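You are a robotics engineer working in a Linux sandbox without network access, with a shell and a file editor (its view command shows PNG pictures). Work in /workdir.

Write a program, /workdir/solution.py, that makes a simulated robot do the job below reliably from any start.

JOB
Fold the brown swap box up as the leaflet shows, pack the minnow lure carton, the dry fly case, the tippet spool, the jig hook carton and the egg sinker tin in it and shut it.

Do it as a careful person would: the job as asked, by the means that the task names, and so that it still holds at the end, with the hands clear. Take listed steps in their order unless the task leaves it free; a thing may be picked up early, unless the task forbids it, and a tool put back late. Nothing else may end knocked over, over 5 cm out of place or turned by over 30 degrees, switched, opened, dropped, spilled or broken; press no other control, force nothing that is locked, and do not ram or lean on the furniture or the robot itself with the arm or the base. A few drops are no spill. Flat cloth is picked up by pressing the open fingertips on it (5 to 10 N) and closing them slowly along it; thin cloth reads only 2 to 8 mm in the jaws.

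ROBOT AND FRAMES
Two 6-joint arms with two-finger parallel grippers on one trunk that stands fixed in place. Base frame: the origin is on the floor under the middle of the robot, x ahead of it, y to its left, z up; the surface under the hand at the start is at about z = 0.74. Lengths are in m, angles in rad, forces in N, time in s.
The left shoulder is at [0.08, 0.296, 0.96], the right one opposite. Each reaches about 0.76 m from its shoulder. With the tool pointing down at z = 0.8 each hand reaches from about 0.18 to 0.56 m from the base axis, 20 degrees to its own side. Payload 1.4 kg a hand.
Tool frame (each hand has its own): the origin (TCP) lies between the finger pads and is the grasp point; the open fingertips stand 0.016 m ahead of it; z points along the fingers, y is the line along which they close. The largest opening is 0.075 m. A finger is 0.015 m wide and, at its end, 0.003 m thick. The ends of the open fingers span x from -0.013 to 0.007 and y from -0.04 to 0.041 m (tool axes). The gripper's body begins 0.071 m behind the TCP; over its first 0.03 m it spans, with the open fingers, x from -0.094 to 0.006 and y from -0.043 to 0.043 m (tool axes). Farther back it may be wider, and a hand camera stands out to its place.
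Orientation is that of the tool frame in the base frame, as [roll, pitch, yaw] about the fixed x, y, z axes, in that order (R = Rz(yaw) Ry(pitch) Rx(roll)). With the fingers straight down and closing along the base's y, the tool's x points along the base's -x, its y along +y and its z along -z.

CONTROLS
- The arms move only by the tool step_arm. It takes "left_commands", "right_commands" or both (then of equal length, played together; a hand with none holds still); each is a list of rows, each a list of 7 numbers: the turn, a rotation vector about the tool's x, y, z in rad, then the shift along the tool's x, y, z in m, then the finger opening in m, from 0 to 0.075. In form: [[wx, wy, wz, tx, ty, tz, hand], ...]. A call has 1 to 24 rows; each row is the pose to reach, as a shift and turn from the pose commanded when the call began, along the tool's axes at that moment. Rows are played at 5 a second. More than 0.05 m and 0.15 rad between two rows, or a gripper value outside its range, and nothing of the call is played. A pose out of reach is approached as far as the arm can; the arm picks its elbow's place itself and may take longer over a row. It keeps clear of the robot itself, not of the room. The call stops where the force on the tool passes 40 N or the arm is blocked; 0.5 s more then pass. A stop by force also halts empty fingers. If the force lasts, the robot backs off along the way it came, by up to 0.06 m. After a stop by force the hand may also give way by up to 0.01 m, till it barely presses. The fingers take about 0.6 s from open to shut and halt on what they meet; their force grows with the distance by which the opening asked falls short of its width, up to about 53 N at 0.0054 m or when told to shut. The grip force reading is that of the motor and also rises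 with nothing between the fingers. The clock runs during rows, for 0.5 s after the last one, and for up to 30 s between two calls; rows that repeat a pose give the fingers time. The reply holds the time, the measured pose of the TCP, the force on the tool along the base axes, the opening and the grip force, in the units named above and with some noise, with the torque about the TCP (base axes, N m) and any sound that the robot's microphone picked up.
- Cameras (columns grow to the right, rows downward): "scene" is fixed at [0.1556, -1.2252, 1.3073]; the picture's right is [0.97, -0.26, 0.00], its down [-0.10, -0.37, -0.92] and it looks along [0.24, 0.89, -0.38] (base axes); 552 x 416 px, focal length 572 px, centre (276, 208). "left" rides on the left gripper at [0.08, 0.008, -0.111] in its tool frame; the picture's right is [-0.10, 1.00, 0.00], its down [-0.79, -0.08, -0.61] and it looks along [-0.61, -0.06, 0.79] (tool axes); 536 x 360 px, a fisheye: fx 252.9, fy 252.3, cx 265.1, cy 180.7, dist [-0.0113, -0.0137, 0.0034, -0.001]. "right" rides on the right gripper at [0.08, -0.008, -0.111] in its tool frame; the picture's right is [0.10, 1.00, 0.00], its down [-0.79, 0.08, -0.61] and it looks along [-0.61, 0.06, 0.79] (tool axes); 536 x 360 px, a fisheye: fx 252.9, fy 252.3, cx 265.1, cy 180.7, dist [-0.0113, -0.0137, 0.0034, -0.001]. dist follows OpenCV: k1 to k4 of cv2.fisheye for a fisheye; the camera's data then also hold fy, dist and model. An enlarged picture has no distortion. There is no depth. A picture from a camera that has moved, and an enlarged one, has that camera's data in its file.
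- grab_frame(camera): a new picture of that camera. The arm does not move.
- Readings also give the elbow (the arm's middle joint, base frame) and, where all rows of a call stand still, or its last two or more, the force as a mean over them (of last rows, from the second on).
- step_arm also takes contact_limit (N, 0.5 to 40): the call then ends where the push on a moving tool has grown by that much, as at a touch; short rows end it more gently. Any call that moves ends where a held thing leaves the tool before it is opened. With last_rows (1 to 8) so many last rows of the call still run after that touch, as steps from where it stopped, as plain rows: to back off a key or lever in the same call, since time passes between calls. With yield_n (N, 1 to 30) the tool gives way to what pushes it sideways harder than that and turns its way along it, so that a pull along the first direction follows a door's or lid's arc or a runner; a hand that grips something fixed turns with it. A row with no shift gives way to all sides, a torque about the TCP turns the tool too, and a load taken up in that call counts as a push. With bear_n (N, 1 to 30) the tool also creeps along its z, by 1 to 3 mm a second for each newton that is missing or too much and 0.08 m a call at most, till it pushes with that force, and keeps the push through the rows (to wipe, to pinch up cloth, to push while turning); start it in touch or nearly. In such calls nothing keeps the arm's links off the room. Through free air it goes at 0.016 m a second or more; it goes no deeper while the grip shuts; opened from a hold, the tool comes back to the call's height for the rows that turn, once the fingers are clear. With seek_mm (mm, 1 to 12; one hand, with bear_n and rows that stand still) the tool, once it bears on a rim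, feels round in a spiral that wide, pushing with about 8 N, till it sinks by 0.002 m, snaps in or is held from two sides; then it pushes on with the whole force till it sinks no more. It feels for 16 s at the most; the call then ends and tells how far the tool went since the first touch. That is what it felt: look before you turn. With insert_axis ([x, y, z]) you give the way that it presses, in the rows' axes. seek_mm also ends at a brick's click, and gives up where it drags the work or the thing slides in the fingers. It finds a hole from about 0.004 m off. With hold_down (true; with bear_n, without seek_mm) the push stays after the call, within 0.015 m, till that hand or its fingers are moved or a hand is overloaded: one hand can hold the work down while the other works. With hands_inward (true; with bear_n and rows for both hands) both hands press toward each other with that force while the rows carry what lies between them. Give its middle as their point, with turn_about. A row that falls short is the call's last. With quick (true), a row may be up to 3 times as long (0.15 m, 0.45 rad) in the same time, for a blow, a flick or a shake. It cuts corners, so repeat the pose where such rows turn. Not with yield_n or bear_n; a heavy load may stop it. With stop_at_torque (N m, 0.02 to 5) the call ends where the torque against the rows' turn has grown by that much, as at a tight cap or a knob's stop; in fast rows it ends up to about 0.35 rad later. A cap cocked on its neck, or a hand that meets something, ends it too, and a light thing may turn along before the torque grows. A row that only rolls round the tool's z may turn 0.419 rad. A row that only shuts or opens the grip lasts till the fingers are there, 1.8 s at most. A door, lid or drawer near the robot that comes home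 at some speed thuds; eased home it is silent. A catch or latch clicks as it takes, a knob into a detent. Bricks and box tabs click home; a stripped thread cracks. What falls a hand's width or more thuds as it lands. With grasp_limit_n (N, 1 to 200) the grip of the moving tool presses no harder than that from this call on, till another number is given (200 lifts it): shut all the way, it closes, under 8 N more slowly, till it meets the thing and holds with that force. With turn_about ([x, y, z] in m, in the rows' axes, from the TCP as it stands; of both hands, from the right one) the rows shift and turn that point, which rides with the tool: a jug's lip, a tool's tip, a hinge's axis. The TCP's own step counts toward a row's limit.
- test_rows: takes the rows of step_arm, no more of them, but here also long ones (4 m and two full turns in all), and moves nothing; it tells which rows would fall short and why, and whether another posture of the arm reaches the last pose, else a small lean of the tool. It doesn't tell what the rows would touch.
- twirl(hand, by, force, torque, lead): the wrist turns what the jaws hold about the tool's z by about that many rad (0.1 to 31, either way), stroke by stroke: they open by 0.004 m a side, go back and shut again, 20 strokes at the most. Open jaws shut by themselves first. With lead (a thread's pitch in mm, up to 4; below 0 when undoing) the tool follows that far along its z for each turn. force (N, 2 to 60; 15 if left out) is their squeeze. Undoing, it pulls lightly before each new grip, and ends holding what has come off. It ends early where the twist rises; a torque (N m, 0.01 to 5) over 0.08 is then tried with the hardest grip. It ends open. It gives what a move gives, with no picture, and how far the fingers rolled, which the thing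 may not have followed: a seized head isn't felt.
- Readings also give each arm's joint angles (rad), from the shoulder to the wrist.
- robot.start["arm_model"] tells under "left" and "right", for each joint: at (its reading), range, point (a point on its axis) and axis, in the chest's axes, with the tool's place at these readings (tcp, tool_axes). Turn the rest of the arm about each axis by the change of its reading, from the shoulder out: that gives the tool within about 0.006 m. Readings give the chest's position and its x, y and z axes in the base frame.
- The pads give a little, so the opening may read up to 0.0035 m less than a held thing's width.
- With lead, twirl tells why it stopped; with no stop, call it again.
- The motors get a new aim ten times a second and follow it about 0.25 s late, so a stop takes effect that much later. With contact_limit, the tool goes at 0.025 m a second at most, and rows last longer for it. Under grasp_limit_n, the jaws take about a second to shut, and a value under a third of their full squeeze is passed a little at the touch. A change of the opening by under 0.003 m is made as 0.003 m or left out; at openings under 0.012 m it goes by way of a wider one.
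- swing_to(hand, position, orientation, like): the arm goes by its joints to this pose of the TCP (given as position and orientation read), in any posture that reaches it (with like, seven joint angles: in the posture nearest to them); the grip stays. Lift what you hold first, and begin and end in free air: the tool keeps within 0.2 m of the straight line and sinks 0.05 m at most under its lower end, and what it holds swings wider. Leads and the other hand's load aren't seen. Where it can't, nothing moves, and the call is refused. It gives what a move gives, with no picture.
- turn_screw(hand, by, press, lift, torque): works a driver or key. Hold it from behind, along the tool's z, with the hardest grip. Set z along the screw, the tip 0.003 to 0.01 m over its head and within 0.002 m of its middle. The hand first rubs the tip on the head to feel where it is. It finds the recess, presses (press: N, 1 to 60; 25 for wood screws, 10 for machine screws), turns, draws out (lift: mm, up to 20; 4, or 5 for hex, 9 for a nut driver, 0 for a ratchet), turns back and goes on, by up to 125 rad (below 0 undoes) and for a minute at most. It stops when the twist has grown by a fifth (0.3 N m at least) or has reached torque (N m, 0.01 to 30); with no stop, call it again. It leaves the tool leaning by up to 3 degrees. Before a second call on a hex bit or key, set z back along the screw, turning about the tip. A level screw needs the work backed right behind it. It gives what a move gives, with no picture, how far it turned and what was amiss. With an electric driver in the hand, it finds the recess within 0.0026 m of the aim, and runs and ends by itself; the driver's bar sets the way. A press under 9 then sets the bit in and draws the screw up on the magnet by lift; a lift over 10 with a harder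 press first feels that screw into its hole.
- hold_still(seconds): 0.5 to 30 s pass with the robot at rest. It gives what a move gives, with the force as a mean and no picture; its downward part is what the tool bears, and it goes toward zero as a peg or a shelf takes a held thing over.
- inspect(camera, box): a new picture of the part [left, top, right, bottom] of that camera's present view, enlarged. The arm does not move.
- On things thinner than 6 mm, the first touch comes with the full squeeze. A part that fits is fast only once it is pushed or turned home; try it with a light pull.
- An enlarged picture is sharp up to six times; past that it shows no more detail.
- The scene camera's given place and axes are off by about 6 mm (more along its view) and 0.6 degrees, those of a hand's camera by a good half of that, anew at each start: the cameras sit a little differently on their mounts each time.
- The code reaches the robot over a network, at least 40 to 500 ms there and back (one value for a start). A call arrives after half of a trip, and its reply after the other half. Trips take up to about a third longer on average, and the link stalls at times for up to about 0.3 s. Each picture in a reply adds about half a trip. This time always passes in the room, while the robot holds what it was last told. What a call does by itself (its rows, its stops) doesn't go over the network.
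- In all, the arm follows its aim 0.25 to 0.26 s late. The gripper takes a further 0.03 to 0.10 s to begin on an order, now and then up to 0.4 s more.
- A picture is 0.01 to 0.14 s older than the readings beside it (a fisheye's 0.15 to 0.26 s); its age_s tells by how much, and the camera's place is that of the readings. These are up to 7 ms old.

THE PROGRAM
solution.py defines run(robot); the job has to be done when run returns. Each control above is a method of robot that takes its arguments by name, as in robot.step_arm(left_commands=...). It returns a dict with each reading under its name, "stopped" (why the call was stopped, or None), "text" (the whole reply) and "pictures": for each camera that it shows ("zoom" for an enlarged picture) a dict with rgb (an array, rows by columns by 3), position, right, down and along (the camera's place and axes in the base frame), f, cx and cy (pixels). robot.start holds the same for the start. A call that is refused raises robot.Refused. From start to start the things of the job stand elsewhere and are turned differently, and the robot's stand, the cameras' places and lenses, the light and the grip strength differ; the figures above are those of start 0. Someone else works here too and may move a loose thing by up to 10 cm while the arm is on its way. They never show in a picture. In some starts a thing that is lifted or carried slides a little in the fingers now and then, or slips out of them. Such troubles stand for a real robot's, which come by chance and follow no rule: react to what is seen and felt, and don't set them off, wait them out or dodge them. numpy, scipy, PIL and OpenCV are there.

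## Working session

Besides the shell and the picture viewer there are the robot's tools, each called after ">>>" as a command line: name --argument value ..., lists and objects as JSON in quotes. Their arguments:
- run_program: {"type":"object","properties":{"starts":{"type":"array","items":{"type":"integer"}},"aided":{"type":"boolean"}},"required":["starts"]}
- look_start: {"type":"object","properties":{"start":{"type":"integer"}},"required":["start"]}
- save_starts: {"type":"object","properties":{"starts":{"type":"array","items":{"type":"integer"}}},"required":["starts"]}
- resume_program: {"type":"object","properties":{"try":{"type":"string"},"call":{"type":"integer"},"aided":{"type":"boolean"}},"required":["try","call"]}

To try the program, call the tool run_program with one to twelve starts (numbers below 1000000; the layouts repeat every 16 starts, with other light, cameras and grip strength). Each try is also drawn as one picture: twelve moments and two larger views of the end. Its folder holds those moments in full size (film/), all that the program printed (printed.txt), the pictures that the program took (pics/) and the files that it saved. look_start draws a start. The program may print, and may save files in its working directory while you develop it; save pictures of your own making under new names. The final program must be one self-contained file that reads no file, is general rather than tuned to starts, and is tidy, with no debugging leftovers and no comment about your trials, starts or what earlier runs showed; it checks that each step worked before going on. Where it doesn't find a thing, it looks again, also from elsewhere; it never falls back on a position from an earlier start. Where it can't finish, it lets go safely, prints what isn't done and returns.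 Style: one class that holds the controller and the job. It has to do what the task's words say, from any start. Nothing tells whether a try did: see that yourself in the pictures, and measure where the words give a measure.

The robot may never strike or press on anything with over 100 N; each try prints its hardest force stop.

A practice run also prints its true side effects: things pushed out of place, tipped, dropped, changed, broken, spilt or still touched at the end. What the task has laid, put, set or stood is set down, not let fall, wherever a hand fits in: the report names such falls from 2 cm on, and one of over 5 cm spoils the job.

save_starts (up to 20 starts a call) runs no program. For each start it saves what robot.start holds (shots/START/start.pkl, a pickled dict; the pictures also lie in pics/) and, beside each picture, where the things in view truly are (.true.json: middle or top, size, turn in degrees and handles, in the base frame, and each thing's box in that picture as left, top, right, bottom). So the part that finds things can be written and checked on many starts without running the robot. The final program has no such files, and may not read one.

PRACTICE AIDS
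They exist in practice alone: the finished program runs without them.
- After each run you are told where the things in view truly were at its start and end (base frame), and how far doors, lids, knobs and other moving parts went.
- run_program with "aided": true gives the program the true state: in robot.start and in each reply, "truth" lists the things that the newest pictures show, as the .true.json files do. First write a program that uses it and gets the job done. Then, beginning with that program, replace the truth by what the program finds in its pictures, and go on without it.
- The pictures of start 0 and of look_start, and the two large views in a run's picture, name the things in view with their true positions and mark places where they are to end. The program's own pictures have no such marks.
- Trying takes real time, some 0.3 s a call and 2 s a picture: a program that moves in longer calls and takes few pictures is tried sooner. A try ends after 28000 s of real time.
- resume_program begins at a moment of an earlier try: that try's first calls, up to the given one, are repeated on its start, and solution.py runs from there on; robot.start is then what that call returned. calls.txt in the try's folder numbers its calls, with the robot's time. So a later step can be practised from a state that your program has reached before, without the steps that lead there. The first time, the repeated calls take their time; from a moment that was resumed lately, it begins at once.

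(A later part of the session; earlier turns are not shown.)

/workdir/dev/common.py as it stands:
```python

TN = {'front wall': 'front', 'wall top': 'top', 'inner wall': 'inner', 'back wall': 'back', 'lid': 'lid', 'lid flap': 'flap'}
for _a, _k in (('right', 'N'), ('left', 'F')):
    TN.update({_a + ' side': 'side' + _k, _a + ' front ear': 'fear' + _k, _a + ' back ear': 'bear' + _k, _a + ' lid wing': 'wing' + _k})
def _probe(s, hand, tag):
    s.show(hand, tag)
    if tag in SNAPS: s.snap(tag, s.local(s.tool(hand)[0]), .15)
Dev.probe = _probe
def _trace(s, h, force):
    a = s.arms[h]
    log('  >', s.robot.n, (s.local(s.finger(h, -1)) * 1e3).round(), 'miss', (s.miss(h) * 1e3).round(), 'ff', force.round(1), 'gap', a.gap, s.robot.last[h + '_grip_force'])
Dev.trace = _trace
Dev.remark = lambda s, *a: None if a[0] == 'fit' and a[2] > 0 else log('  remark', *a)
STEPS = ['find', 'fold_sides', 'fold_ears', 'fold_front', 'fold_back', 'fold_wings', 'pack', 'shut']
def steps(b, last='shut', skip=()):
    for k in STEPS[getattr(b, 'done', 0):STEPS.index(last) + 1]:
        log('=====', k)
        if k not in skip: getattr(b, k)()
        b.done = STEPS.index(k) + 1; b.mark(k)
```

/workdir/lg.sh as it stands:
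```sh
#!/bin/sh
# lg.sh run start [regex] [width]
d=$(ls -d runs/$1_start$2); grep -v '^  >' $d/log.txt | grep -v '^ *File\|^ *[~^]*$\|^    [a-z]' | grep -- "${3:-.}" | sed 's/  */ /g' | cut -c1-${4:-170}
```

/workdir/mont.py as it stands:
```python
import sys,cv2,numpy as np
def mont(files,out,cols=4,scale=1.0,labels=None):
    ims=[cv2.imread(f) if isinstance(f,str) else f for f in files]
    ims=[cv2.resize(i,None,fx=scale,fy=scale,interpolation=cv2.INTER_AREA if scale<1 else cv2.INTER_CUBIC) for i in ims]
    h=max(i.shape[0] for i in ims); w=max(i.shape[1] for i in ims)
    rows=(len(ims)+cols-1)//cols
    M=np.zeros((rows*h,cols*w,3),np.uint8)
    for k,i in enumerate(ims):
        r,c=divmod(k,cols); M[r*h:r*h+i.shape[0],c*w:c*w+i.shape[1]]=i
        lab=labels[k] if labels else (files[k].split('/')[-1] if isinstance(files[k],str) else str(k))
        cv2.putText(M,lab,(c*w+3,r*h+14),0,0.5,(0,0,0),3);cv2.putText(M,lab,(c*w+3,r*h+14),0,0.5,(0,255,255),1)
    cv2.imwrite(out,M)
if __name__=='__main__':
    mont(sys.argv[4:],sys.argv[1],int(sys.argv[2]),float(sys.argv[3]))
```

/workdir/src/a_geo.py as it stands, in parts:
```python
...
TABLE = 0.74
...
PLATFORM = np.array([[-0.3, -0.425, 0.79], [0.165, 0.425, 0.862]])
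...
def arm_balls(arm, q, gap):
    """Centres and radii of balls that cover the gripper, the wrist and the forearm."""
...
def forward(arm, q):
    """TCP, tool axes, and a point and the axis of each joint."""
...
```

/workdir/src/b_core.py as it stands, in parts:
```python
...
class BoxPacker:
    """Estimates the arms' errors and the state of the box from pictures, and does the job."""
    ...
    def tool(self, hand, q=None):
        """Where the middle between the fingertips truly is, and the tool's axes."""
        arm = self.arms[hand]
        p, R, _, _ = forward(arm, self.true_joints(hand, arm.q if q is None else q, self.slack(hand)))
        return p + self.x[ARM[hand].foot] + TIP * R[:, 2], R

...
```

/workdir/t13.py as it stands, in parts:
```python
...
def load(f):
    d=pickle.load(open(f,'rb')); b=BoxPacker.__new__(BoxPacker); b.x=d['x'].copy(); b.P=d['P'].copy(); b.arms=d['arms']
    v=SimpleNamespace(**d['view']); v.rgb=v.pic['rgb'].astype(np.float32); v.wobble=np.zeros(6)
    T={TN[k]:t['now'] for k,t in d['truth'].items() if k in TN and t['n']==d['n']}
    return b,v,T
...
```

```bash
cd /workdir && ls runs/050_start15 runs/050_start8 runs/050_start7 | grep -v '^m_' | tr '\n' ' '; cat runs/050_start7/calls.txt | sed -n 60,110p | cut -c1-220
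```

```text
runs/050_start15: calls.txt ck_find.pkl film film.png log.txt o_0052_right.jpg o_0052_scene.jpg o_0067_right.jpg o_0067_scene.jpg o_0071_right.jpg o_0071_scene.jpg o_0086_right.jpg o_0086_scene.jpg o_0091_right.jpg o_0091_scene.jpg o_0104_right.jpg o_0104_scene.jpg o_0108_right.jpg o_0108_scene.jpg o_0123_right.jpg o_0123_scene.jpg o_0129_left.jpg o_0129_scene.jpg o_0136_right.jpg o_0136_scene.jpg o_0146_right.jpg o_0146_scene.jpg o_0150_right.jpg o_0150_scene.jpg o_0159_right.jpg o_0159_scene.jpg o_0166_right.jpg o_0166_scene.jpg o_0175_right.jpg o_0175_scene.jpg o_0179_right.jpg o_0179_scene.jpg o_0188_right.jpg o_0188_scene.jpg o_0192_right.jpg o_0192_scene.jpg o_0201_right.jpg o_0201_scene.jpg o_0205_right.jpg o_0205_scene.jpg o_0214_right.jpg o_0214_scene.jpg pics printed.txt recs.pkl s_0142_overfold.jpg s_0155_overfold.jpg solution.py  runs/050_start7: calls.txt ck_find.pkl film film.png log.txt o_0027_right.jpg o_0027_scene.jpg o_0036_right.jpg o_0036_scene.jpg o_0040_right.jpg o_0040_scene.jpg o_0049_right.jpg o_0049_scene.jpg o_0071_right.jpg o_0071_scene.jpg o_0075_right.jpg o_0075_scene.jpg o_0079_right.jpg o_0079_scene.jpg o_0091_right.jpg o_0091_scene.jpg o_0095_right.jpg o_0095_scene.jpg o_0105_right.jpg o_0105_scene.jpg o_0109_right.jpg o_0109_scene.jpg o_0114_right.jpg o_0114_scene.jpg o_0118_right.jpg o_0118_scene.jpg o_0133_right.jpg o_0133_scene.jpg o_0137_right.jpg o_0137_scene.jpg o_0141_right.jpg o_0141_scene.jpg o_0146_right.jpg o_0146_scene.jpg o_0151_right.jpg o_0151_scene.jpg o_0164_right.jpg o_0164_scene.jpg o_0168_right.jpg o_0168_scene.jpg o_0180_right.jpg o_0180_scene.jpg o_0184_right.jpg o_0184_scene.jpg o_0197_right.jpg o_0197_scene.jpg o_0201_right.jpg o_0201_scene.jpg o_0216_right.jpg o_0216_scene.jpg o_0220_right.jpg o_0220_scene.jpg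 o_0235_right.jpg o_0235_scene.jpg o_0239_right.jpg o_0239_scene.jpg o_0254_right.jpg o_0254_scene.jpg o_0258_right.jpg o_0258_scene.jpg o_0273_right.jpg o_0273_scene.jpg o_0277_right.jpg o_0277_scene.jpg o_0292_right.jpg o_0292_scene.jpg pics printed.txt recs.pkl solution.py  runs/050_start8: calls.txt ck_find.pkl film film.png log.txt o_0028_right.jpg o_0028_scene.jpg o_0040_right.jpg o_0040_scene.jpg o_0044_right.jpg o_0044_scene.jpg o_0055_right.jpg o_0055_scene.jpg o_0059_right.jpg o_0059_scene.jpg o_0068_right.jpg o_0068_scene.jpg o_0072_right.jpg o_0072_scene.jpg o_0081_right.jpg o_0081_scene.jpg o_0085_right.jpg o_0085_scene.jpg o_0094_right.jpg o_0094_scene.jpg o_0109_scene.jpg o_0113_scene.jpg o_0122_right.jpg o_0122_scene.jpg o_0133_right.jpg o_0133_scene.jpg o_0137_right.jpg o_0137_scene.jpg o_0152_right.jpg o_0152_scene.jpg o_0158_left.jpg o_0158_scene.jpg o_0165_right.jpg o_0165_scene.jpg o_0175_right.jpg o_0175_scene.jpg o_0179_right.jpg o_0179_scene.jpg o_0183_right.jpg o_0183_scene.jpg o_0192_right.jpg o_0192_scene.jpg o_0196_right.jpg o_0196_scene.jpg o_0205_right.jpg o_0205_scene.jpg o_0209_right.jpg o_0209_scene.jpg o_0218_right.jpg o_0218_scene.jpg o_0222_right.jpg o_0222_scene.jpg o_0231_right.jpg o_0231_scene.jpg pics printed.txt recs.pkl s_0171_overfold.jpg s_0188_overfold.jpg s_0201_overfold.jpg s_0214_overfold.jpg s_0227_overfold.jpg solution.py 60 82.1 s grab_frame
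61 86.2 s step_arm
62 87.0 s swing_to
63 90.4 s step_arm
64 91.2 s step_arm
65 91.3 s grab_frame
66 96.8 s step_arm
67 97.8 s step_arm
68 103.1 s step_arm
69 103.2 s inspect
70 104.1 s step_arm
71 104.1 s grab_frame
72 105.5 s step_arm
73 105.6 s inspect
74 106.5 s step_arm
75 106.6 s grab_frame
76 108.0 s step_arm
77 108.1 s inspect
78 108.9 s step_arm
79 109.0 s grab_frame
80 110.8 s step_arm
81 111.6 s step_arm
82 112.4 s step_arm
83 113.8 s step_arm
84 114.8 s step_arm
85 115.6 s swing_to
86 117.0 s step_arm
87 118.4 s swing_to
88 119.9 s step_arm
89 120.0 s inspect
90 120.9 s step_arm
91 121.0 s grab_frame
92 122.3 s step_arm
93 122.4 s inspect
94 123.2 s step_arm
95 123.3 s grab_frame
96 125.1 s step_arm
97 126.5 s step_arm
98 127.5 s step_arm
99 128.3 s swing_to
100 129.8 s step_arm
101 131.1 s swing_to
102 132.6 s step_arm
103 132.7 s inspect
104 133.5 s step_arm
105 133.6 s grab_frame
106 135.1 s step_arm
107 135.2 s inspect
108 136.0 s step_arm
109 136.1 s grab_frame
110 141.9 s step_arm
```

```bash
cd /workdir && python3 mont.py v/a.png 3 0.8 runs/050_start15/s_0142_overfold.jpg runs/050_start15/s_0155_overfold.jpg runs/050_start8/s_0171_overfold.jpg runs/050_start8/s_0188_overfold.jpg runs/050_start8/s_0201_overfold.jpg runs/050_start7/o_0180_scene.jpg; sh lg.sh 050 8 | tail -n +18 | head -50
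```

```text
 look 0055 1.00 187/187 101/101 d -1 -1 0 at 490 -235 0 
 look 0059 1.00 209/209 133/133 d 1 0 -0 at 490 -235 0 
 look 0068 0.60 60/193 136/136 d 0 0 0 at 396 -239 0 
 look 0068 1.00 189/189 136/136 span 110 d 34 3 2 at 430 -236 2 
 look 0072 1.00 205/205 133/133 d -1 1 0 at 430 -235 2 
 look 0081 1.00 196/196 124/124 d 17 2 2 at 413 -236 2 
 look 0085 1.00 207/207 132/132 d -0 0 0 at 413 -236 2 
 look 0094 1.00 200/200 124/124 d 12 1 2 at 408 -238 2 
 fit 98 left [221. 236.]
 fit 101 left [0. 0.]
 fit 104 left [ 92. 123.]
 fit 108 left [57. 90.]
 look 0109 1.00 187/187 d 3 -15 1 at 412 -254 3 
 fit 109 left [101. 102.]
 fit 112 left [ 94. 160.]
 look 0113 1.00 205/205 d -13 11 2 at 399 -243 5 
 fit 113 left [149. 158.]
 fit 116 left [175. 186.]
 look 0122 1.00 219/219 101/101 d -0 1 0 at 399 -243 5 
# 128 pinch right t 194.3 tip [104.2 -54.7 4.9] miss [-3.6 0. -4.5] [-0.4 0.4 0.4] F [ 4.1 -0.1 21.7] gap 0.0663 grip 11.2
 look 0133 1.00 220/220 96/96 d 2 0 -0 at 401 -243 5 sideF 9/10
 look 0137 1.00 221/221 98/98 d -0 -0 -0 at 400 -243 5 
# 147 pinch right t 218.5 tip [103.9 -55.1 5.9] miss [-1.6 -0.2 -5.1] [-0.1 0.1 0.1] F [ 6.4 0. 19.4] gap 0.0566 grip 4.3
 look 0152 1.00 221/221 96/96 d -4 -0 -0 at 396 -244 4 
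 look 0158 0.99 212/212 179/182 d 0 -2 0 at 397 -246 5 
 look 0165 0.99 210/210 119/122 d 1 1 -0 at 397 -245 4 
# 169 overfold right t 281.5 tip [ 73.8 -56.6 21.9] miss [-1.9 -1.8 -4.3] [-0.9 -0.6 0.8] F [12.2 1.9 7.5] gap 0.0 grip 42.4
 look 0175 0.93 293/299 119/146 d -1 0 -0 at 396 -244 4 sideF 85/87 fearF -13/-13
 look 0179 0.94 194/220 188/188 d 1 -2 -0 at 396 -246 4 
 look 0183 0.99 221/225 190/192 d -1 -0 0 at 396 -246 4 
# 187 overfold right t 329.2 tip [-29.9 -69.3 29.7] miss [ 46.2 -11.1 4.6] [ -3.1 -10.1 1.4] F [-4.1 -0.3 1.4] gap 0.0 grip 42.4
 look 0192 0.98 275/281 212/217 d 0 2 0 at 396 -245 4 sideN 17/17 fearN 0/-0 bearN -0/0
 look 0196 0.98 218/223 187/191 d 0 -0 0 at 396 -245 4 
# 200 overfold right t 370.8 tip [-31.1 -73.1 28.3] miss [ 45.3 -14.8 3.2] [-4. -9.5 1. ] F [ 1.5 -1.1 0.9] gap 0.0 grip 42.4
 look 0205 0.98 275/279 207/215 d 0 1 -0 at 396 -244 4 sideN 17/17 fearN -0/-0 bearN -0/0
 look 0209 0.98 217/223 187/190 d -0 -1 0 at 396 -245 4 
# 213 overfold right t 412.6 tip [-30.4 -72.3 28.7] miss [ 45.9 -14. 3.6] [-3.8 -9.7 0.8] F [-4. 1.7 1.3] gap 0.0 grip 42.1
 look 0218 0.98 268/273 208/215 d 0 1 -0 at 396 -244 4 sideN 17/17 fearN 0/-0 bearN -0/0
 look 0222 0.98 218/223 187/191 d 0 -1 0 at 396 -245 4 
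# 226 overfold right t 454.2 tip [-29.6 -69.5 29.9] miss [ 46.5 -11.2 4.8] [-2.9 -9.8 1.2] F [-3.5 0.9 1.6] gap 0.0 grip 42.7
 look 0231 0.98 274/279 212/216 d -0 1 -0 at 396 -245 4 sideN 17/17 fearN -0/-0 bearN -0/0
Traceback (most recent call last):
<run_path>.Failed: a side does not stay up
```

View /workdir/v/a.png

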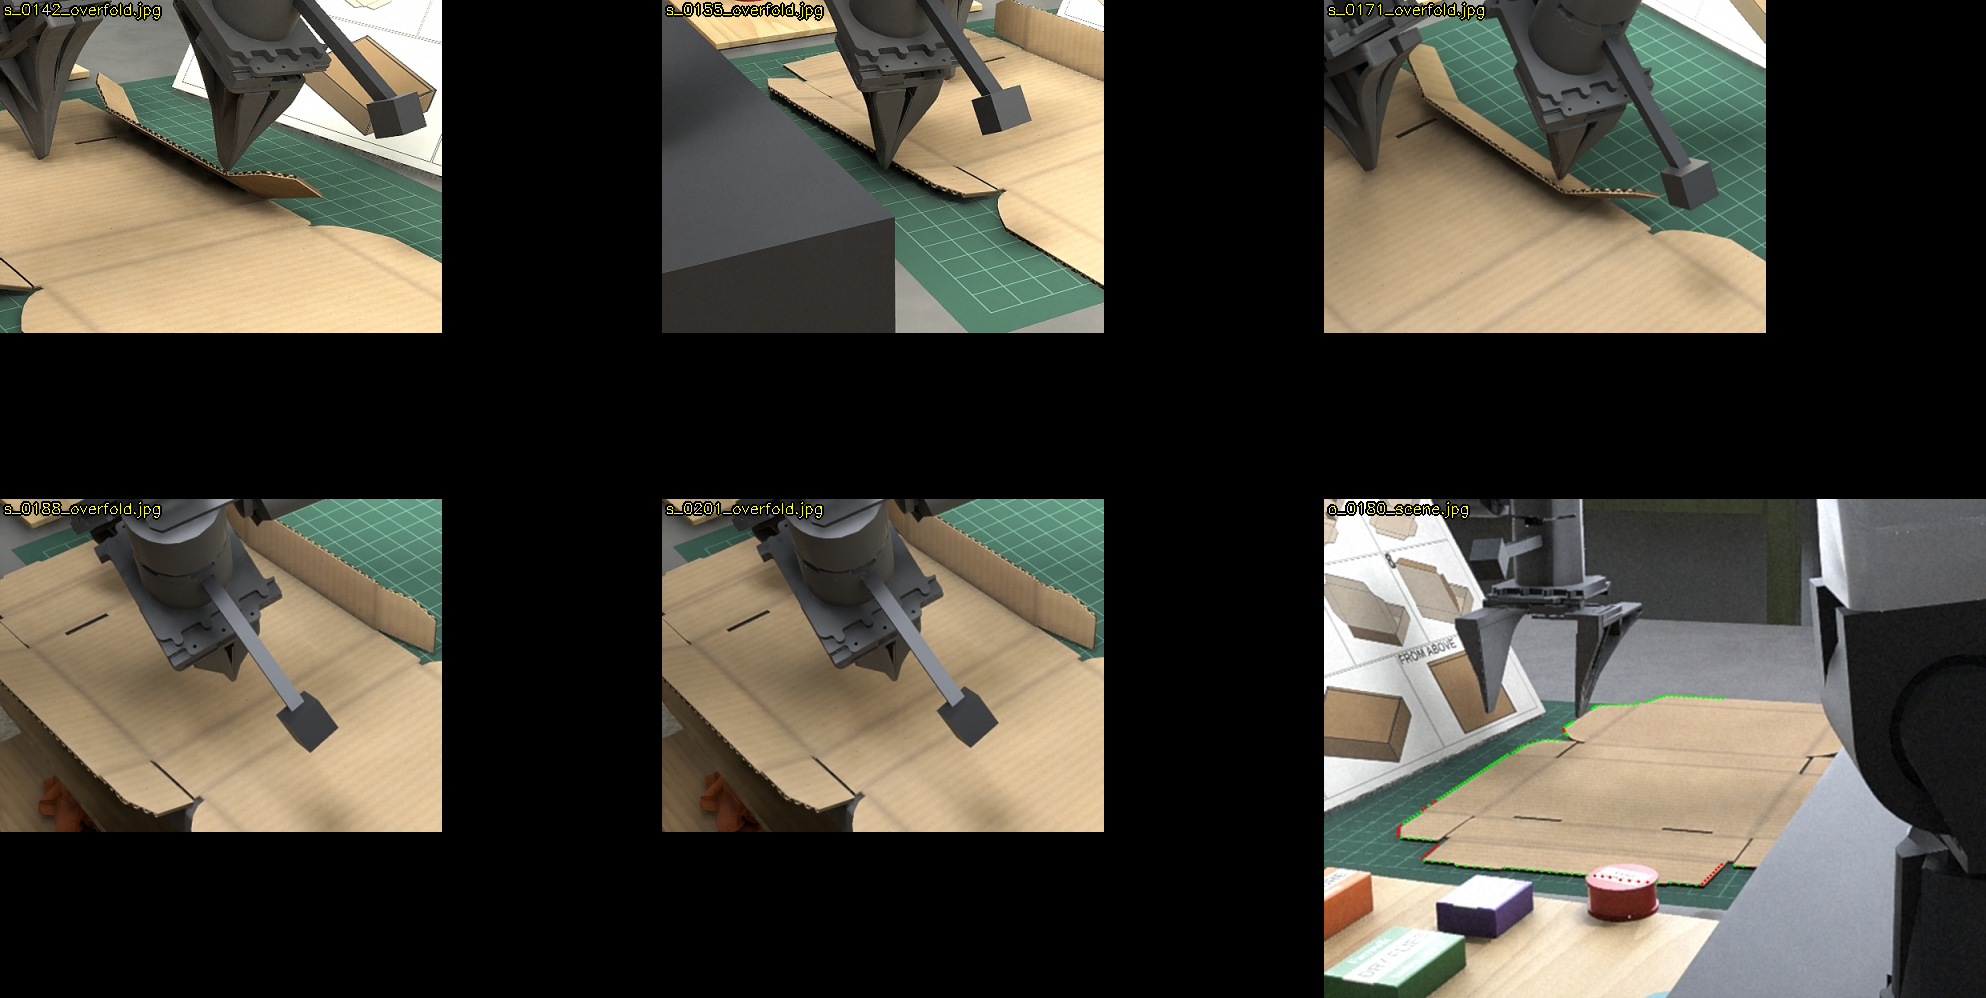

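```bash
cd /workdir && cat > rc.py <<'E'
import sys, pickle, glob, numpy as np
import importlib.util
run, st, a, b_ = sys.argv[1], sys.argv[2], int(sys.argv[3]), int(sys.argv[4])
hand = sys.argv[5] if len(sys.argv) > 5 else 'right'
d = glob.glob('runs/%s_start%s' % (run, st))[0]
ns = {}
exec(open('src/a_geo.py').read() + ''.join(open(f).read() for f in sorted(glob.glob('src/[b-z]_*.py'))), ns)
globals().update(ns)
np.set_printoptions(suppress=True, linewidth=200)
ms = sorted(glob.glob(d + '/m_*.pkl'))
ms = [m for m in ms if int(m.split('/')[-1].split('_')[1]) > a] or ms[-1:]
m = pickle.load(open(ms[0], 'rb'))
b = BoxPacker.__new__(BoxPacker); b.x = m['x']; b.arms = m['arms']
for r in pickle.load(open(d + '/recs.pkl', 'rb')):
    if r[0] == hand and len(r) > 5 and a <= r[5] <= b_:
        arm = b.arms[hand]; arm.q_sent, arm.q, arm.gap = r[1], r[2], r[6]
        p, R = b.tool(hand); ps, Rs = b.tool(hand, r[1])
        print(r[5], 'tip', ((p - [0, 0, TABLE]) * 1e3).round(1), 'cmd-', ((ps - p) * 1e3).round(0), 'z', R[:, 2].round(2), 'yz %.1f' % np.degrees(np.arcsin(R[2, 1])), 'dq', ((r[1] - r[2]) * 1e3).round(0), 'F', r[3], 'ff', r[7][:3].round(1), 'gap', r[6])
E
python3 rc.py 050 7 28 47; echo; python3 rc.py 050 7 169 177; echo; python3 rc.py 050 8 60 66;  python3 rc.py 050 8 123 130
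```

```text
28 tip [ 346.8 -252.6   13.7] cmd- [-3. -1. -4.] z [ 0.09 -0.   -1.  ] yz -0.0 dq [ 3. 12.  3. -3.  9.  4.] F [-0.5 -0.6  2. ] ff [0. 0. 0.] gap 0.07
29 tip [ 346.1 -252.4    3.8] cmd- [-3. -1. -7.] z [ 0.09  0.   -1.  ] yz 0.2 dq [ -4.  24.   2. -11.  -6.  -8.] F [-0.5 -0.2  3.5] ff [ 0.  0. -1.] gap 0.07
30 tip [ 345.4 -252.5    2.9] cmd- [ -9.  -2. -14.] z [ 0.08  0.   -1.  ] yz 0.2 dq [ -4.  45.  15. -27.  -3.  -9.] F [-2.8 -0.1 11.6] ff [ 0.  0. -8.] gap 0.07
31 tip [ 352.8 -255.3    3.3] cmd- [ 30.  -3. -11.] z [ 0.03  0.   -1.  ] yz 0.2 dq [ -10.   36.  -16. -116.   15.  -21.] F [-10.    1.7   9.5] ff [ 2.5 -0.4 -8. ] gap 0.07
32 tip [ 355.7 -254.3    3.9] cmd- [11. -2. -3.] z [ 0.04  0.01 -1.  ] yz 0.4 dq [ -8.  14. -13. -32.   1. -15.] F [-1.9 -0.3  1. ] ff [0. 0. 0.] gap 0.07
33 tip [ 353.3 -256.1   63.2] cmd- [6. 2. 6.] z [ 0.08 -0.   -1.  ] yz -0.2 dq [  6. -11. -16.   9.   6.  10.] F [-1.5 -1.4 -2.6] ff [0. 0. 0.] gap 0.07
35 tip [ 353.8 -256.1   63.2] cmd- [5. 2. 6.] z [ 0.08 -0.   -1.  ] yz -0.2 dq [  6. -11. -16.  11.   6.  10.] F [-0.8 -1.5 -2. ] ff [0. 0. 0.] gap 0.07
37 tip [ 351.7 -254.5   78.1] cmd- [4. 3. 6.] z [ 0.08  0.   -1.  ] yz 0.2 dq [  4. -11. -13.   8.  -8.   8.] F [ 3.3 -1.  -3.1] ff [0. 0. 0.] gap 0.07
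39 tip [ 351.9 -254.5   77.5] cmd- [4. 3. 6.] z [ 0.08  0.   -1.  ] yz 0.2 dq [  4. -13. -13.  10.  -8.   8.] F [-0.1 -0.4 -2.6] ff [0. 0. 0.] gap 0.07
41 tip [ 351.5 -255.7   14.7] cmd- [-3.  0. -5.] z [ 0.09 -0.   -1.  ] yz -0.2 dq [ 5. 17.  2. -5.  7.  6.] F [-0.4 -1.7  2.1] ff [0. 0. 0.] gap 0.07
42 tip [ 348.1 -255.3    3.8] cmd- [-2.  3. -7.] z [ 0.07 -0.   -1.  ] yz -0.1 dq [  5.  18.  11. -30.  -9.   6.] F [-1.6 -0.4  3.6] ff [ 0.  0. -1.] gap 0.07
43 tip [ 347.3 -255.4    2.9] cmd- [ -8.   2. -15.] z [ 0.07 -0.   -1.  ] yz -0.1 dq [  5.  40.  22. -45.  -5.   6.] F [ 1.3 -0.6 13.2] ff [ 0.  0. -8.] gap 0.07
44 tip [ 349.2 -255.9    2.8] cmd- [ 34.  -2. -10.] z [ 0.02  0.   -1.  ] yz 0.1 dq [ -10.   35.  -19. -126.   12.  -17.] F [-9.   0.7 10.4] ff [ 2.5 -0.3 -8. ] gap 0.07
45 tip [ 352.  -255.7    3.5] cmd- [15. -0. -2.] z [ 0.02  0.   -1.  ] yz 0.2 dq [ -7.   9. -10. -48.  -1. -11.] F [-0.7  0.4  2.7] ff [0. 0. 0.] gap 0.07
46 tip [ 350.6 -256.4   62.6] cmd- [5. 1. 7.] z [ 0.08  0.   -1.  ] yz 0.0 dq [  5. -15. -13.  10.   9.   5.] F [-2.7 -1.  -2.6] ff [0. 0. 0.] gap 0.07

169 tip [ 466.5 -297.9    7.6] cmd- [-0.  2. -3.] z [-0.06 -0.01 -1.  ] yz -3.3 dq [  5.  14. -12.   7.   2.   3.] F [-5.9 -0.4  0.4] ff [0. 0. 0.] gap 0.0749
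170 tip [ 470.  -297.3    7.8] cmd- [ 2.  4. -3.] z [-0.05 -0.   -1.  ] yz -2.8 dq [  5.  13.  -6.  -8. -10.  -2.] F [-4.  -0.2  1.5] ff [0. 0. 0.] gap 0.0749
171 tip [ 468.8 -296.5    7. ] cmd- [1. 4. 3.] z [-0.05  0.   -1.  ] yz -2.8 dq [  5.  -9.   5.  -3. -10.   7.] F [ 4.5 -0.2  0. ] ff [0. 0. 0.] gap 0.0749
172 tip [ 470.1 -298.8    0.6] cmd- [ -5.  -3. -10.] z [-0.05 -0.01 -1.  ] yz -2.6 dq [ -5.  20.  10. -11.   8.   4.] F [-1.   1.3  3.9] ff [ 0.  0. -1.] gap 0.0749
173 tip [ 469.9 -300.8   -3.2] cmd- [-19. -20. -62.] z [-0.04 -0.01 -1.  ] yz -2.3 dq [  -3.  124.   49. -135.  109.   18.] F [ 0.7 -0.1 28.1] ff [  0.   0. -26.] gap 0.0742
174 tip [ 467.7 -300.9   -2.1] cmd- [-15. -20. -54.] z [-0.04 -0.01 -1.  ] yz -2.4 dq [  -3.  100.   56. -133.  108.   15.] F [ 1.5 -0.8 25.2] ff [  0.   0. -26.] gap 0.066
175 tip [ 454.7 -300.1    4.3] cmd- [-63. -12. -49.] z [ 0.21 -0.02 -0.98] yz 12.3 dq [ -4.  98.  62.  34.  91. -25.] F [-2.4  0.4 24.8] ff [  0.   0. -26.] gap 0.0432
176 tip [ 468.3 -297.     5.5] cmd- [-2.  1. -5.] z [ 0. -0. -1.] yz 0.2 dq [  5.  20. -13.  11.   9.   7.] F [-5.9  0.3  1.5] ff [0. 0. 0.] gap 0.0749
177 tip [ 468.4 -297.2   44.8] cmd- [ 3. -0.  8.] z [-0.01  0.   -1.  ] yz -0.4 dq [ -5. -21.  -0.   4. -10.   3.] F [-1.8  0.7 -2. ] ff [0. 0. 0.] gap 0.0749

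60 tip [ 490.8 -245.1   16.6] cmd- [-4. -1. -9.] z [ 0.09  0.   -1.  ] yz 0.1 dq [ -4.  16.   9. -11.  -7.  -5.] F [-1.8  0.7  2.8] ff [0. 0. 0.] gap 0.0698
61 tip [ 489.1 -247.     3.6] cmd- [ -4.   2. -10.] z [ 0.09 -0.01 -1.  ] yz -0.3 dq [ 6. 25. -1. -6.  3.  8.] F [-0.2 -1.9  3.1] ff [ 0.  0. -1.] gap 0.0694
62 tip [ 488.3 -246.1    2.4] cmd- [-14.   0. -27.] z [ 0.09 -0.01 -1.  ] yz -0.4 dq [  4.  59.  16. -21.   2.  10.] F [-5.8 -2.5  9.5] ff [ 0.  0. -8.] gap 0.0694
63 tip [ 406.4 -248.4    3.5] cmd- [-41.  -3. -13.] z [ 0.12 -0.   -0.99] yz -0.1 dq [ 7. 28. 42. 68. -2. -3.] F [ 8.9 -0.2  6.4] ff [-2.5 -0.1 -8. ] gap 0.0694
64 tip [ 407.1 -248.2    5.1] cmd- [-9.  0.  0.] z [ 0.13 -0.01 -0.99] yz -0.2 dq [ 4. -2.  5. 28. -1. -2.] F [ 1.2 -1.6  0.1] ff [0. 0. 0.] gap 0.0694
65 tip [ 405.8 -248.5   64. ] cmd- [4. 0. 7.] z [ 0.08 -0.   -1.  ] yz -0.2 dq [ -5. -16. -10.   9. -11. -11.] F [-0.4  1.2 -2.4] ff [0. 0. 0.] gap 0.0698
123 tip [ 514.  -288.2    8.6] cmd- [ 0.  0. -4.] z [-0.05 -0.   -1.  ] yz -2.9 dq [  4.  23. -29.  22.   9.   6.] F [-7.9 -0.2  1.9] ff [0. 0. 0.] gap 0.0749
124 tip [ 515.  -288.6    8.4] cmd- [-5.  1. -7.] z [-0.06 -0.01 -1.  ] yz -3.5 dq [ 4. 20. -7. 11.  7. -6.] F [-1.5  0.   0.7] ff [0. 0. 0.] gap 0.0749
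125 tip [ 516.2 -288.5    1.8] cmd- [ -5.  -1. -13.] z [-0.05 -0.   -1.  ] yz -3.0 dq [ -5.  22.  16. -23.  -5.  -9.] F [-0.6 -0.3  2. ] ff [ 0.  0. -1.] gap 0.0749
126 tip [ 514.6 -290.    -4.6] cmd- [-21. -13. -76.] z [-0.05  0.01 -1.  ] yz -2.6 dq [   0.  144.   44. -129.   79.   17.] F [ 0.1 -0.4 27.2] ff [  0.   0. -26.] gap 0.0745
127 tip [ 514.5 -291.4   -2. ] cmd- [-18. -13. -65.] z [-0.03  0.01 -1.  ] yz -1.6 dq [   2.  124.   36. -105.   80.   16.] F [ 0.   0.  23.5] ff [  0.   0. -26.] gap 0.0686
128 tip [ 507.3 -288.9    5.6] cmd- [-71. -11. -61.] z [ 0.23  0.01 -0.97] yz 13.4 dq [ -6. 110.  71.  53.  79. -27.] F [ 4.1 -0.1 21.7] ff [  0.   0. -26.] gap 0.0663
129 tip [ 515.8 -288.2    6.4] cmd- [-2.  0. -6.] z [-0.  0. -1.] yz -0.1 dq [  5.  19. -12.   8.  12.   5.] F [-9.4  0.8  1.8] ff [0. 0. 0.] gap 0.0749
130 tip [ 515.6 -288.2   47.5] cmd- [ 3. -4.  8.] z [-0. -0. -1.] yz -0.0 dq [ -6. -12. -15.  14.   8.  -6.] F [ 6.9  0.3 -1.6] ff [0. 0. 0.] gap 0.0749
```

```bash
cd /workdir && sh lg.sh 050 14 | head -48 | cut -c1-200; python3 rc.py 050 7 57 63 left; cat runs/050_start7/printed.txt | tail -5; ls -la --time-style=full-iso runs/050_start7/o_0027_right.jpg runs/050_start7/o_0292_right.jpg runs/050_start15/o_0052_right.jpg runs/050_start15/o_0214_right.jpg
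```

```text
===== find
 fit 0 right [249. 249.]
 fit 0 scene [282. 282.]
MARK find 1 1.1
===== fold_sides
 fit 4 right [193. 193.]
 fit 7 right [162. 162.]
 fit 10 right [95. 95.]
 fit 14 right [150. 150.]
 fit 17 right [161. 163.]
 fit 20 right [90. 90.]
 fit 23 right [136. 136.]
 look 0027 0.98 159/164 102/102 d 0 -0 -0 at 460 -294 -0 
# 37 pinch right t 57.4 tip [-110.5 -56. 9. ] miss [-2.7 -1. -0.4] [ 0. 0.9 -0.2] F [-2.3 -1.5 28.5] gap 0.0626 grip 13.0
 look 0042 0.99 159/162 101/101 d -1 1 0 at 459 -293 -0 
 look 0046 0.99 158/161 99/99 d 0 -0 -0 at 459 -294 -0 
# 54 pinch right t 80.5 tip [-108. -56.5 11.2] miss [-2.6 -1.4 -0.3] [-0.1 1. -0.5] F [-0.6 -1.1 27. ] gap 0.0605 grip 11.8
 look 0059 0.98 157/161 101/101 d -1 1 0 at 458 -293 -0 sideN 19/18
 look 0063 1.00 195/195 131/131 d -0 1 -0 at 457 -292 -0 
 look 0072 1.00 188/188 137/137 d 27 -2 1 at 401 -299 1 
 look 0076 1.00 192/192 133/133 d -0 1 0 at 401 -297 1 
 look 0085 1.00 189/190 125/125 d 16 -1 1 at 390 -298 1 
 look 0089 1.00 191/191 131/131 d -0 -0 -0 at 390 -298 1 
 look 0098 1.00 189/190 124/124 d 13 -1 1 at 387 -297 1 
 fit 103 left [ 75. 227.]
 look 0104 1.00 219/219 d 1 -1 -0 at 388 -298 1 
 fit 104 left [ 75. 227.]
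# 105 TEXT ["left hand out of reach, approached as far as the arm can: row 13 (row 13: the arm would meet the robot's body; short by 0.005 m and 0.052 rad)"]
 fit 109 left [131. 131.]
 fit 113 left [52. 52.]
# 114 TEXT ["left hand out of reach, approached as far as the arm can: row 12 (row 12: the arm would meet the robot's body; short by 0.008 m and 0.052 rad)"]
 fit 118 left [ 73. 156.]
 look 0119 0.99 198/199 d -16 -7 4 at 370 -303 5 
 fit 119 left [144. 153.]
Traceback (most recent call last):
<run_path>.Failed: the left hand's camera does not make out the blank
57 tip [ 358.7 -177.9  164.1] cmd- [-4. -0.  8.] z [-0.1  -0.86 -0.51] yz 20.2 dq [  5. -22.  10.   2.  -2.  -7.] F [ 2.3 -1.8  1. ] ff [0. 0. 0.] gap 0.0746
58 tip [ 357.1 -182.7   31.2] cmd- [ -4.   3. -10.] z [-0.1  -0.86 -0.49] yz 26.0 dq [  1.  18.  14. -22.  -5. -11.] F [ 1.2 -0.4  1.3] ff [0. 0. 0.] gap 0.0746
59 tip [ 357.1 -182.7   31.2] cmd- [ -4.   3. -10.] z [-0.1  -0.86 -0.49] yz 26.0 dq [  1.  18.  14. -22.  -5. -11.] F [ 1.1 -0.1  2.4] ff [0. 0. 0.] gap 0.0746
61 tip [ 295.4 -178.2   82.2] cmd- [-22.   9.  -3.] z [ 0.34 -0.38 -0.86] yz 30.7 dq [125.  72. -43. 100. 281. -63.] F [-1.9  4.9 -0.1] ff [0. 0. 0.] gap 0.0746
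63 tip [ 312.7 -193.5   33. ] cmd- [ 3. -1. -5.] z [ 0.27 -0.52 -0.81] yz -0.2 dq [ -6.  15.  -5. -13.  -8.   4.] F [-2.3  2.4  0.6] ff [0. 0. 0.] gap 0.0746
    ~~~~~~~~~~~~~~^^^^^^^^^
  File "solution.py", line 1216, in lift_side
    raise Failed("a side does not come off the table")
<run_path>.Failed: a side does not come off the table

-rw-r--r-- 1 agent agent 89601 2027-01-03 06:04:12.264704032 +0000 runs/050_start15/o_0052_right.jpg
-rw-r--r-- 1 agent agent 96950 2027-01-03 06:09:04.711927313 +0000 runs/050_start15/o_0214_right.jpg
-rw-r--r-- 1 agent agent 96571 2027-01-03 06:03:35.937385125 +0000 runs/050_start7/o_0027_right.jpg
-rw-r--r-- 1 agent agent 96791 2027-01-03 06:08:37.589066553 +0000 runs/050_start7/o_0292_right.jpg
```

```bash
cd /workdir && cat dry.py | head -120; cat mk.py; cat dryall.sh
```

```text
"""dry run of solution.py on ideal kinematics: dry.py [start]"""
import sys,os,pickle,numpy as np,runpy
from scipy.spatial.transform import Rotation
D='/tmp/dry'+(sys.argv[1] if len(sys.argv)>1 else ''); os.makedirs(D,exist_ok=True); os.system('rm -f %s/*'%D); os.chdir(D)
M=runpy.run_path('/workdir/solution.py')
start=pickle.load(open('/workdir/shots/%s/start.pkl'%(sys.argv[1] if len(sys.argv)>1 else 15),'rb'))
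class Fake:
    Refused=RuntimeError
    def __init__(s): s.start=start; s.t=0
    def bind(s,b):
        s.b=b; s.cmd={h:a.sent for h,a in b.arms.items()}; s.q={h:a.q.copy() for h,a in b.arms.items()}; s.g={h:a.gap for h,a in b.arms.items()}
    def reply(s):
        r=dict(text='',stopped=None,time_s=round(s.t,1))
        for h in s.cmd:
            r[h+'_position']=s.cmd[h][0]; r[h+'_orientation']=Rotation.from_matrix(s.cmd[h][1]).as_euler('xyz'); r[h+'_joint angles']=np.insert(s.q[h],2,0)
            r[h+'_finger_gap']=s.g[h]; r[h+'_ft_force']=[0,0,0]; r[h+'_wrist_torque']=[0,0,0]; r[h+'_grip_force']=0
        return r
    def step_arm(s,**k):
        for h in s.cmd:
            rows=k.get(h+'_commands')
            if not rows: continue
            p0,R0=s.cmd[h]; last=np.zeros(6); s.t+=.2*len(rows)+.7
            for r in rows:
                r=np.array(r); assert np.linalg.norm(r[3:6]-last[3:])<=.05 and np.linalg.norm(M['unrot'](M['rot'](r[:3])@M['rot'](last[:3]).T))<=.15,('row too long',r,last); last=r[:6]
                s.cmd[h]=(p0+R0@r[3:6],R0@M['rot'](r[:3])); s.q[h],_=M['inverse'](s.b.arms[h],*s.cmd[h]); s.g[h]=r[6]
        return s.reply()
    def hold_still(s,**k): return s.reply()
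    def grab_frame(s,camera): return dict(text='',pictures={camera:start['pictures'][camera]})
    def inspect(s,camera,box): return dict(text='',pictures={'zoom':start['pictures'][camera]})
f=Fake(); b=M['Dev'](f); f.bind(b); b.dry=True
G=M['main'].__globals__; Dev=M['Dev']
def look(*hands,**creases):
    good=dict(side=88,fear=86,bear=86,back=creases.get('back',(0,))[0]+2,lid=creases.get('lid',(0,))[0]-2)
    for k,(a,sp) in creases.items():
        if k[:4]=='side' and a<30 or k[:4] in('fear','bear') and a<0 or k in('back','lid') and (sp<=3 or a>70): b.expect(k,a,1)
        else: b.expect(k,good.get(k[:4],a),1)
    if creases.get('lid',(0,))[0]==80: b.expect('lid',86,1)
b.look=look; b.settle=lambda *a,**k:None; b.mark=lambda n:None; b.probe=lambda *a:None; b.trace=lambda *a:None
b.fit=lambda *a:None if hasattr(b,'found') else Dev.fit(b,*a)
def fb(v,l=.5): return np.array([100,100]) if hasattr(b,'found') else Dev.fit_box(b,v,l)
b.fit_box=fb; b.fit=lambda *a: None if hasattr(b,'found') else Dev.fit(b,*a)
def find(): Dev.find(b); b.found=1; G['log']('home',b.home.round(3))
b.find=find
def lock(R): Dev.lock_front(b,R); b.clicked=True
b.lock_front=lock
note=b.note; held=set()
def note2(r):
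    for h,a in b.arms.items():
        if a.wrench.any(): a.q=a.q_aim.copy()
        import inspect
        fn=[f.function for f in inspect.stack()]
        if a.gap==0 and (('grip' in fn or 'twist' in fn) and 'swing' not in fn and abs(b.tool(h)[0][2]-.98)>.02 or h in held): a.gap=.0022 if h=='right' else .009; held.add(h)
        elif a.gap>0: held.discard(h)
b.note=note2
ff=b.first_fit
def ff2(hand,paths):
    paths=list(paths); room=b.surroundings(hand,True); out=[]
    import inspect
    for P in paths:
        try: rows=b.line(hand,P)
        except Exception as e: out.append('X'); continue
        re=[r.reach for r in rows]; ro=[room(r.q,r.grip) for r in rows]; i=int(np.argmin(re)); r=rows[i]; a=b.arms[hand]
        lim=np.minimum(r.q+r.give-a.low,a.high-r.q-r.give); j=int(lim.argmin()) if lim.min()<r.reach+.01 else 'L'
        k=int(np.argmin(ro)); balls,radii=G['arm_balls'](a,rows[k].q,rows[k].grip); o,sz=b.balls(G['OTHER'][hand])
        d=dict(plat=np.linalg.norm(balls-np.clip(balls,*G['PLATFORM']),axis=1)-radii,easel=(b.home+(.197,0,0)-balls)@G['EASEL']-radii,arm=(np.linalg.norm(balls[:,None]-o,axis=2)-sz).min(1)-radii)
        w=min(d,key=lambda k:d[k].min()); w=w+str(int(d[w].argmin())) if d[w].min()<ro[k]+.006 else 'tab'
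        out.append('r%.2f(j%s@%d) %.0f(%s@%d)'%(re[i],j,i,ro[k]*1e3,w,k))
    fn=[f.function for f in inspect.stack()[1:4]]; b.remark=lambda *a:got.append(a); got=[]
    try: r=ff(hand,paths); got=[(0,0,[i for i,P in enumerate(paths) if P is r][0],got[0][2])]; del b.remark
    except G['Failed']:
        r=[P for P,o in zip(paths,out) if o!='X']; got=[(0,0,-1,-1)]
        if not r: G['log']('!!',hand,fn,'all out of reach'); raise
        r=r[0]
    key=(hand,fn[1],len(paths),round(b.x[5],1),np.round(r[2].p if len(r)>2 else r[0].p,1).tobytes())
    if key not in seen and (len(sys.argv)>2 or got[0][3]<0): G['log']('!!' if got[0][2]<0 else '  ',hand,fn[1],b.x[:2].round(2),'->',got[0][2:],' | '.join(out))
    seen.add(key); return r
seen=set()
b.first_fit=ff2
try: M['main'](b); print('dry ok',b.robot.n,'calls',round(f.t),'s')
except Exception as e:
    import traceback; print('FAIL',e,[(t.name,t.lineno) for t in traceback.extract_tb(e.__traceback__)][2:])
import sys,base64,zlib,glob,pickle
# mk.py exp.py [ckfile]
src=''.join(open(f).read() for f in sorted(glob.glob('src/*.py')))
ck=''
if len(sys.argv)>2:
    raw=open(sys.argv[2],'rb').read(); ck=base64.b85encode(zlib.compress(raw)).decode(); print('resume at call',pickle.loads(raw)['n'])
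open('solution.py','w').write(src+'\nCHECK = %r\n'%ck+open('dev/harness.py').read()+open('dev/common.py').read()+open(sys.argv[1]).read())
#!/bin/sh
for i in ${@:-0 1 2 3 4 5 6 7 8 9 10 11 12 13 14 15}; do echo $i; done | OMP_NUM_THREADS=1 OPENBLAS_NUM_THREADS=1 xargs -P2 -I{} sh -c 'r=$(python3 dry.py {} 2>&1 | tail -1); echo "{}: $r"'
```

```bash
cd /workdir && cat >> rc.py <<'E'
if len(sys.argv) > 6:
  for r in pickle.load(open(d + '/recs.pkl', 'rb')):
    if r[0] == hand and len(r) > 5 and a <= r[5] <= b_:
        for q in (r[2], r[1]):
            balls, radii = arm_balls(b.arms[hand], q, r[6])
            dp = np.linalg.norm(balls - np.clip(balls, *PLATFORM), axis=1) - radii
            da = np.linalg.norm(balls[:, :2], axis=1) - radii
            print(r[5], 'plat', dp.argmin(), (dp.min() * 1e3).round(), balls[dp.argmin()].round(3), 'axis', da.argmin(), (da.min() * 1e3).round(), balls[da.argmin()].round(3), 'q', q.round(2), forward(b.arms[hand], q)[2][2].round(2))
E
python3 rc.py 050 7 61 61 left v;  python3 rc.py 050 14 105 105 left v; python3 rc.py 050 14 114 114 left v; python3 rc.py 050 7 84 86 right v; python3 rc.py 050 7 82 83 right v
```

```text
61 tip [ 295.4 -178.2   82.2] cmd- [-22.   9.  -3.] z [ 0.34 -0.38 -0.86] yz 30.7 dq [125.  72. -43. 100. 281. -63.] F [-1.9  4.9 -0.1] ff [0. 0. 0.] gap 0.0746
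61 plat 13 10.0 [ 0.19  -0.167  0.865] axis 30 108.0 [0.145 0.041 1.12 ] q [ 1.25  0.73  1.52  0.38  1.76 -1.2 ] [0.12 0.11 1.16]
61 plat 14 -18.0 [ 0.154 -0.17   0.867] axis 30 74.0 [0.114 0.02  1.104] q [ 1.38  0.81  1.48  0.48  2.04 -1.26] [0.1  0.09 1.14]
105 tip [ 337.9 -272.6   34.3] cmd- [-12.  -9. -13.] z [ 0.74 -0.58 -0.34] yz -40.6 dq [  38.   85.  -26. -102.   72.  148.] F [-0.9  5.   3.2] ff [0. 0. 0.] gap 0.0751
105 plat 28 3.0 [ 0.174 -0.227  0.758] axis 29 120.0 [0.157 0.038 1.054] q [ 1.22  1.07  1.6  -0.69  2.08  0.96] [0.15 0.06 1.09]
105 plat 34 -18.0 [ 0.189 -0.093  0.865] axis 29 110.0 [0.149 0.027 1.032] q [ 1.25  1.16  1.58 -0.79  2.15  1.11] [0.14 0.05 1.07]
114 tip [ 307.9 -215.    41. ] cmd- [-14.   4.  38.] z [ 0.52 -0.46 -0.72] yz 43.6 dq [ 62. -57. -16. 108. 149. -48.] F [ 0.9  0.1 -3.1] ff [0. 0. 0.] gap 0.0751
114 plat 37 -6.0 [ 0.196 -0.179  0.88 ] axis 29 91.0 [0.125 0.043 1.092] q [ 1.32  0.93  1.54  0.    1.96 -1.28] [0.12 0.08 1.12]
114 plat 14 -21.0 [ 0.167 -0.203  0.846] axis 30 73.0 [0.115 0.013 1.083] q [ 1.38  0.87  1.52  0.11  2.11 -1.33] [0.1  0.08 1.13]
84 tip [ 239.6 -272.8    0.6] cmd- [-62.   1. -18.] z [ 0.04 -0.   -1.  ] yz -2.4 dq [  -6.   80.   59.   45. -133.   -1.] F [ 0.3  0.9 14.8] ff [  0.   0. -26.] gap 0.0746
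86 tip [ 238.8 -273.     0.3] cmd- [-49.   4. -17.] z [ 0.03 -0.   -1.  ] yz -1.9 dq [  -9.   82.   36.   35. -127.   -6.] F [-3.   2.6 15.2] ff [  0.   0. -26.] gap 0.0627
84 plat 4 8.0 [ 0.189 -0.263  0.807] axis 29 261.0 [ 0.141 -0.268  1.183] q [ 0.38  0.18  2.71  0.22  1.56 -1.18] [ 0.12 -0.27  1.22]
84 plat 22 -20.0 [ 0.168 -0.267  0.826] axis 6 235.0 [ 0.145 -0.205  0.81 ] q [ 0.38  0.26  2.77  0.26  1.43 -1.18] [ 0.14 -0.27  1.22]
86 plat 4 14.0 [ 0.195 -0.264  0.807] axis 29 261.0 [ 0.143 -0.267  1.182] q [ 0.38  0.19  2.71  0.22  1.56 -1.18] [ 0.12 -0.27  1.22]
86 plat 4 -16.0 [ 0.158 -0.264  0.798] axis 6 243.0 [ 0.161 -0.203  0.809] q [ 0.37  0.27  2.74  0.26  1.43 -1.19] [ 0.14 -0.27  1.21]
82 tip [ 241.1 -272.5    7.6] cmd- [ 6. -0.  3.] z [ 0.05 -0.   -1.  ] yz -2.7 dq [ -4. -12.  -7.   2.   9.  -7.] F [ 0.6  1.  -3.2] ff [0. 0. 0.] gap 0.0749
83 tip [ 240.5 -272.8    1.3] cmd- [-4. -4. -5.] z [ 0.05 -0.   -1.  ] yz -2.9 dq [ -8.  26.   9. -19.   4.  -9.] F [-1.6  2.3 10.1] ff [ 0.  0. -1.] gap 0.0746
82 plat 4 9.0 [ 0.19  -0.263  0.813] axis 29 260.0 [ 0.134 -0.27   1.185] q [ 0.38  0.14  2.7   0.25  1.57 -1.18] [ 0.11 -0.28  1.22]
82 plat 6 14.0 [ 0.195 -0.202  0.823] axis 29 260.0 [ 0.132 -0.272  1.186] q [ 0.38  0.13  2.7   0.25  1.58 -1.19] [ 0.11 -0.28  1.22]
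83 plat 4 9.0 [ 0.19  -0.263  0.807] axis 29 260.0 [ 0.14  -0.268  1.183] q [ 0.38  0.18  2.72  0.21  1.57 -1.18] [ 0.12 -0.28  1.22]
83 plat 4 6.0 [ 0.187 -0.267  0.802] axis 6 261.0 [ 0.187 -0.205  0.809] q [ 0.38  0.2   2.73  0.19  1.57 -1.19] [ 0.13 -0.27  1.22]
```

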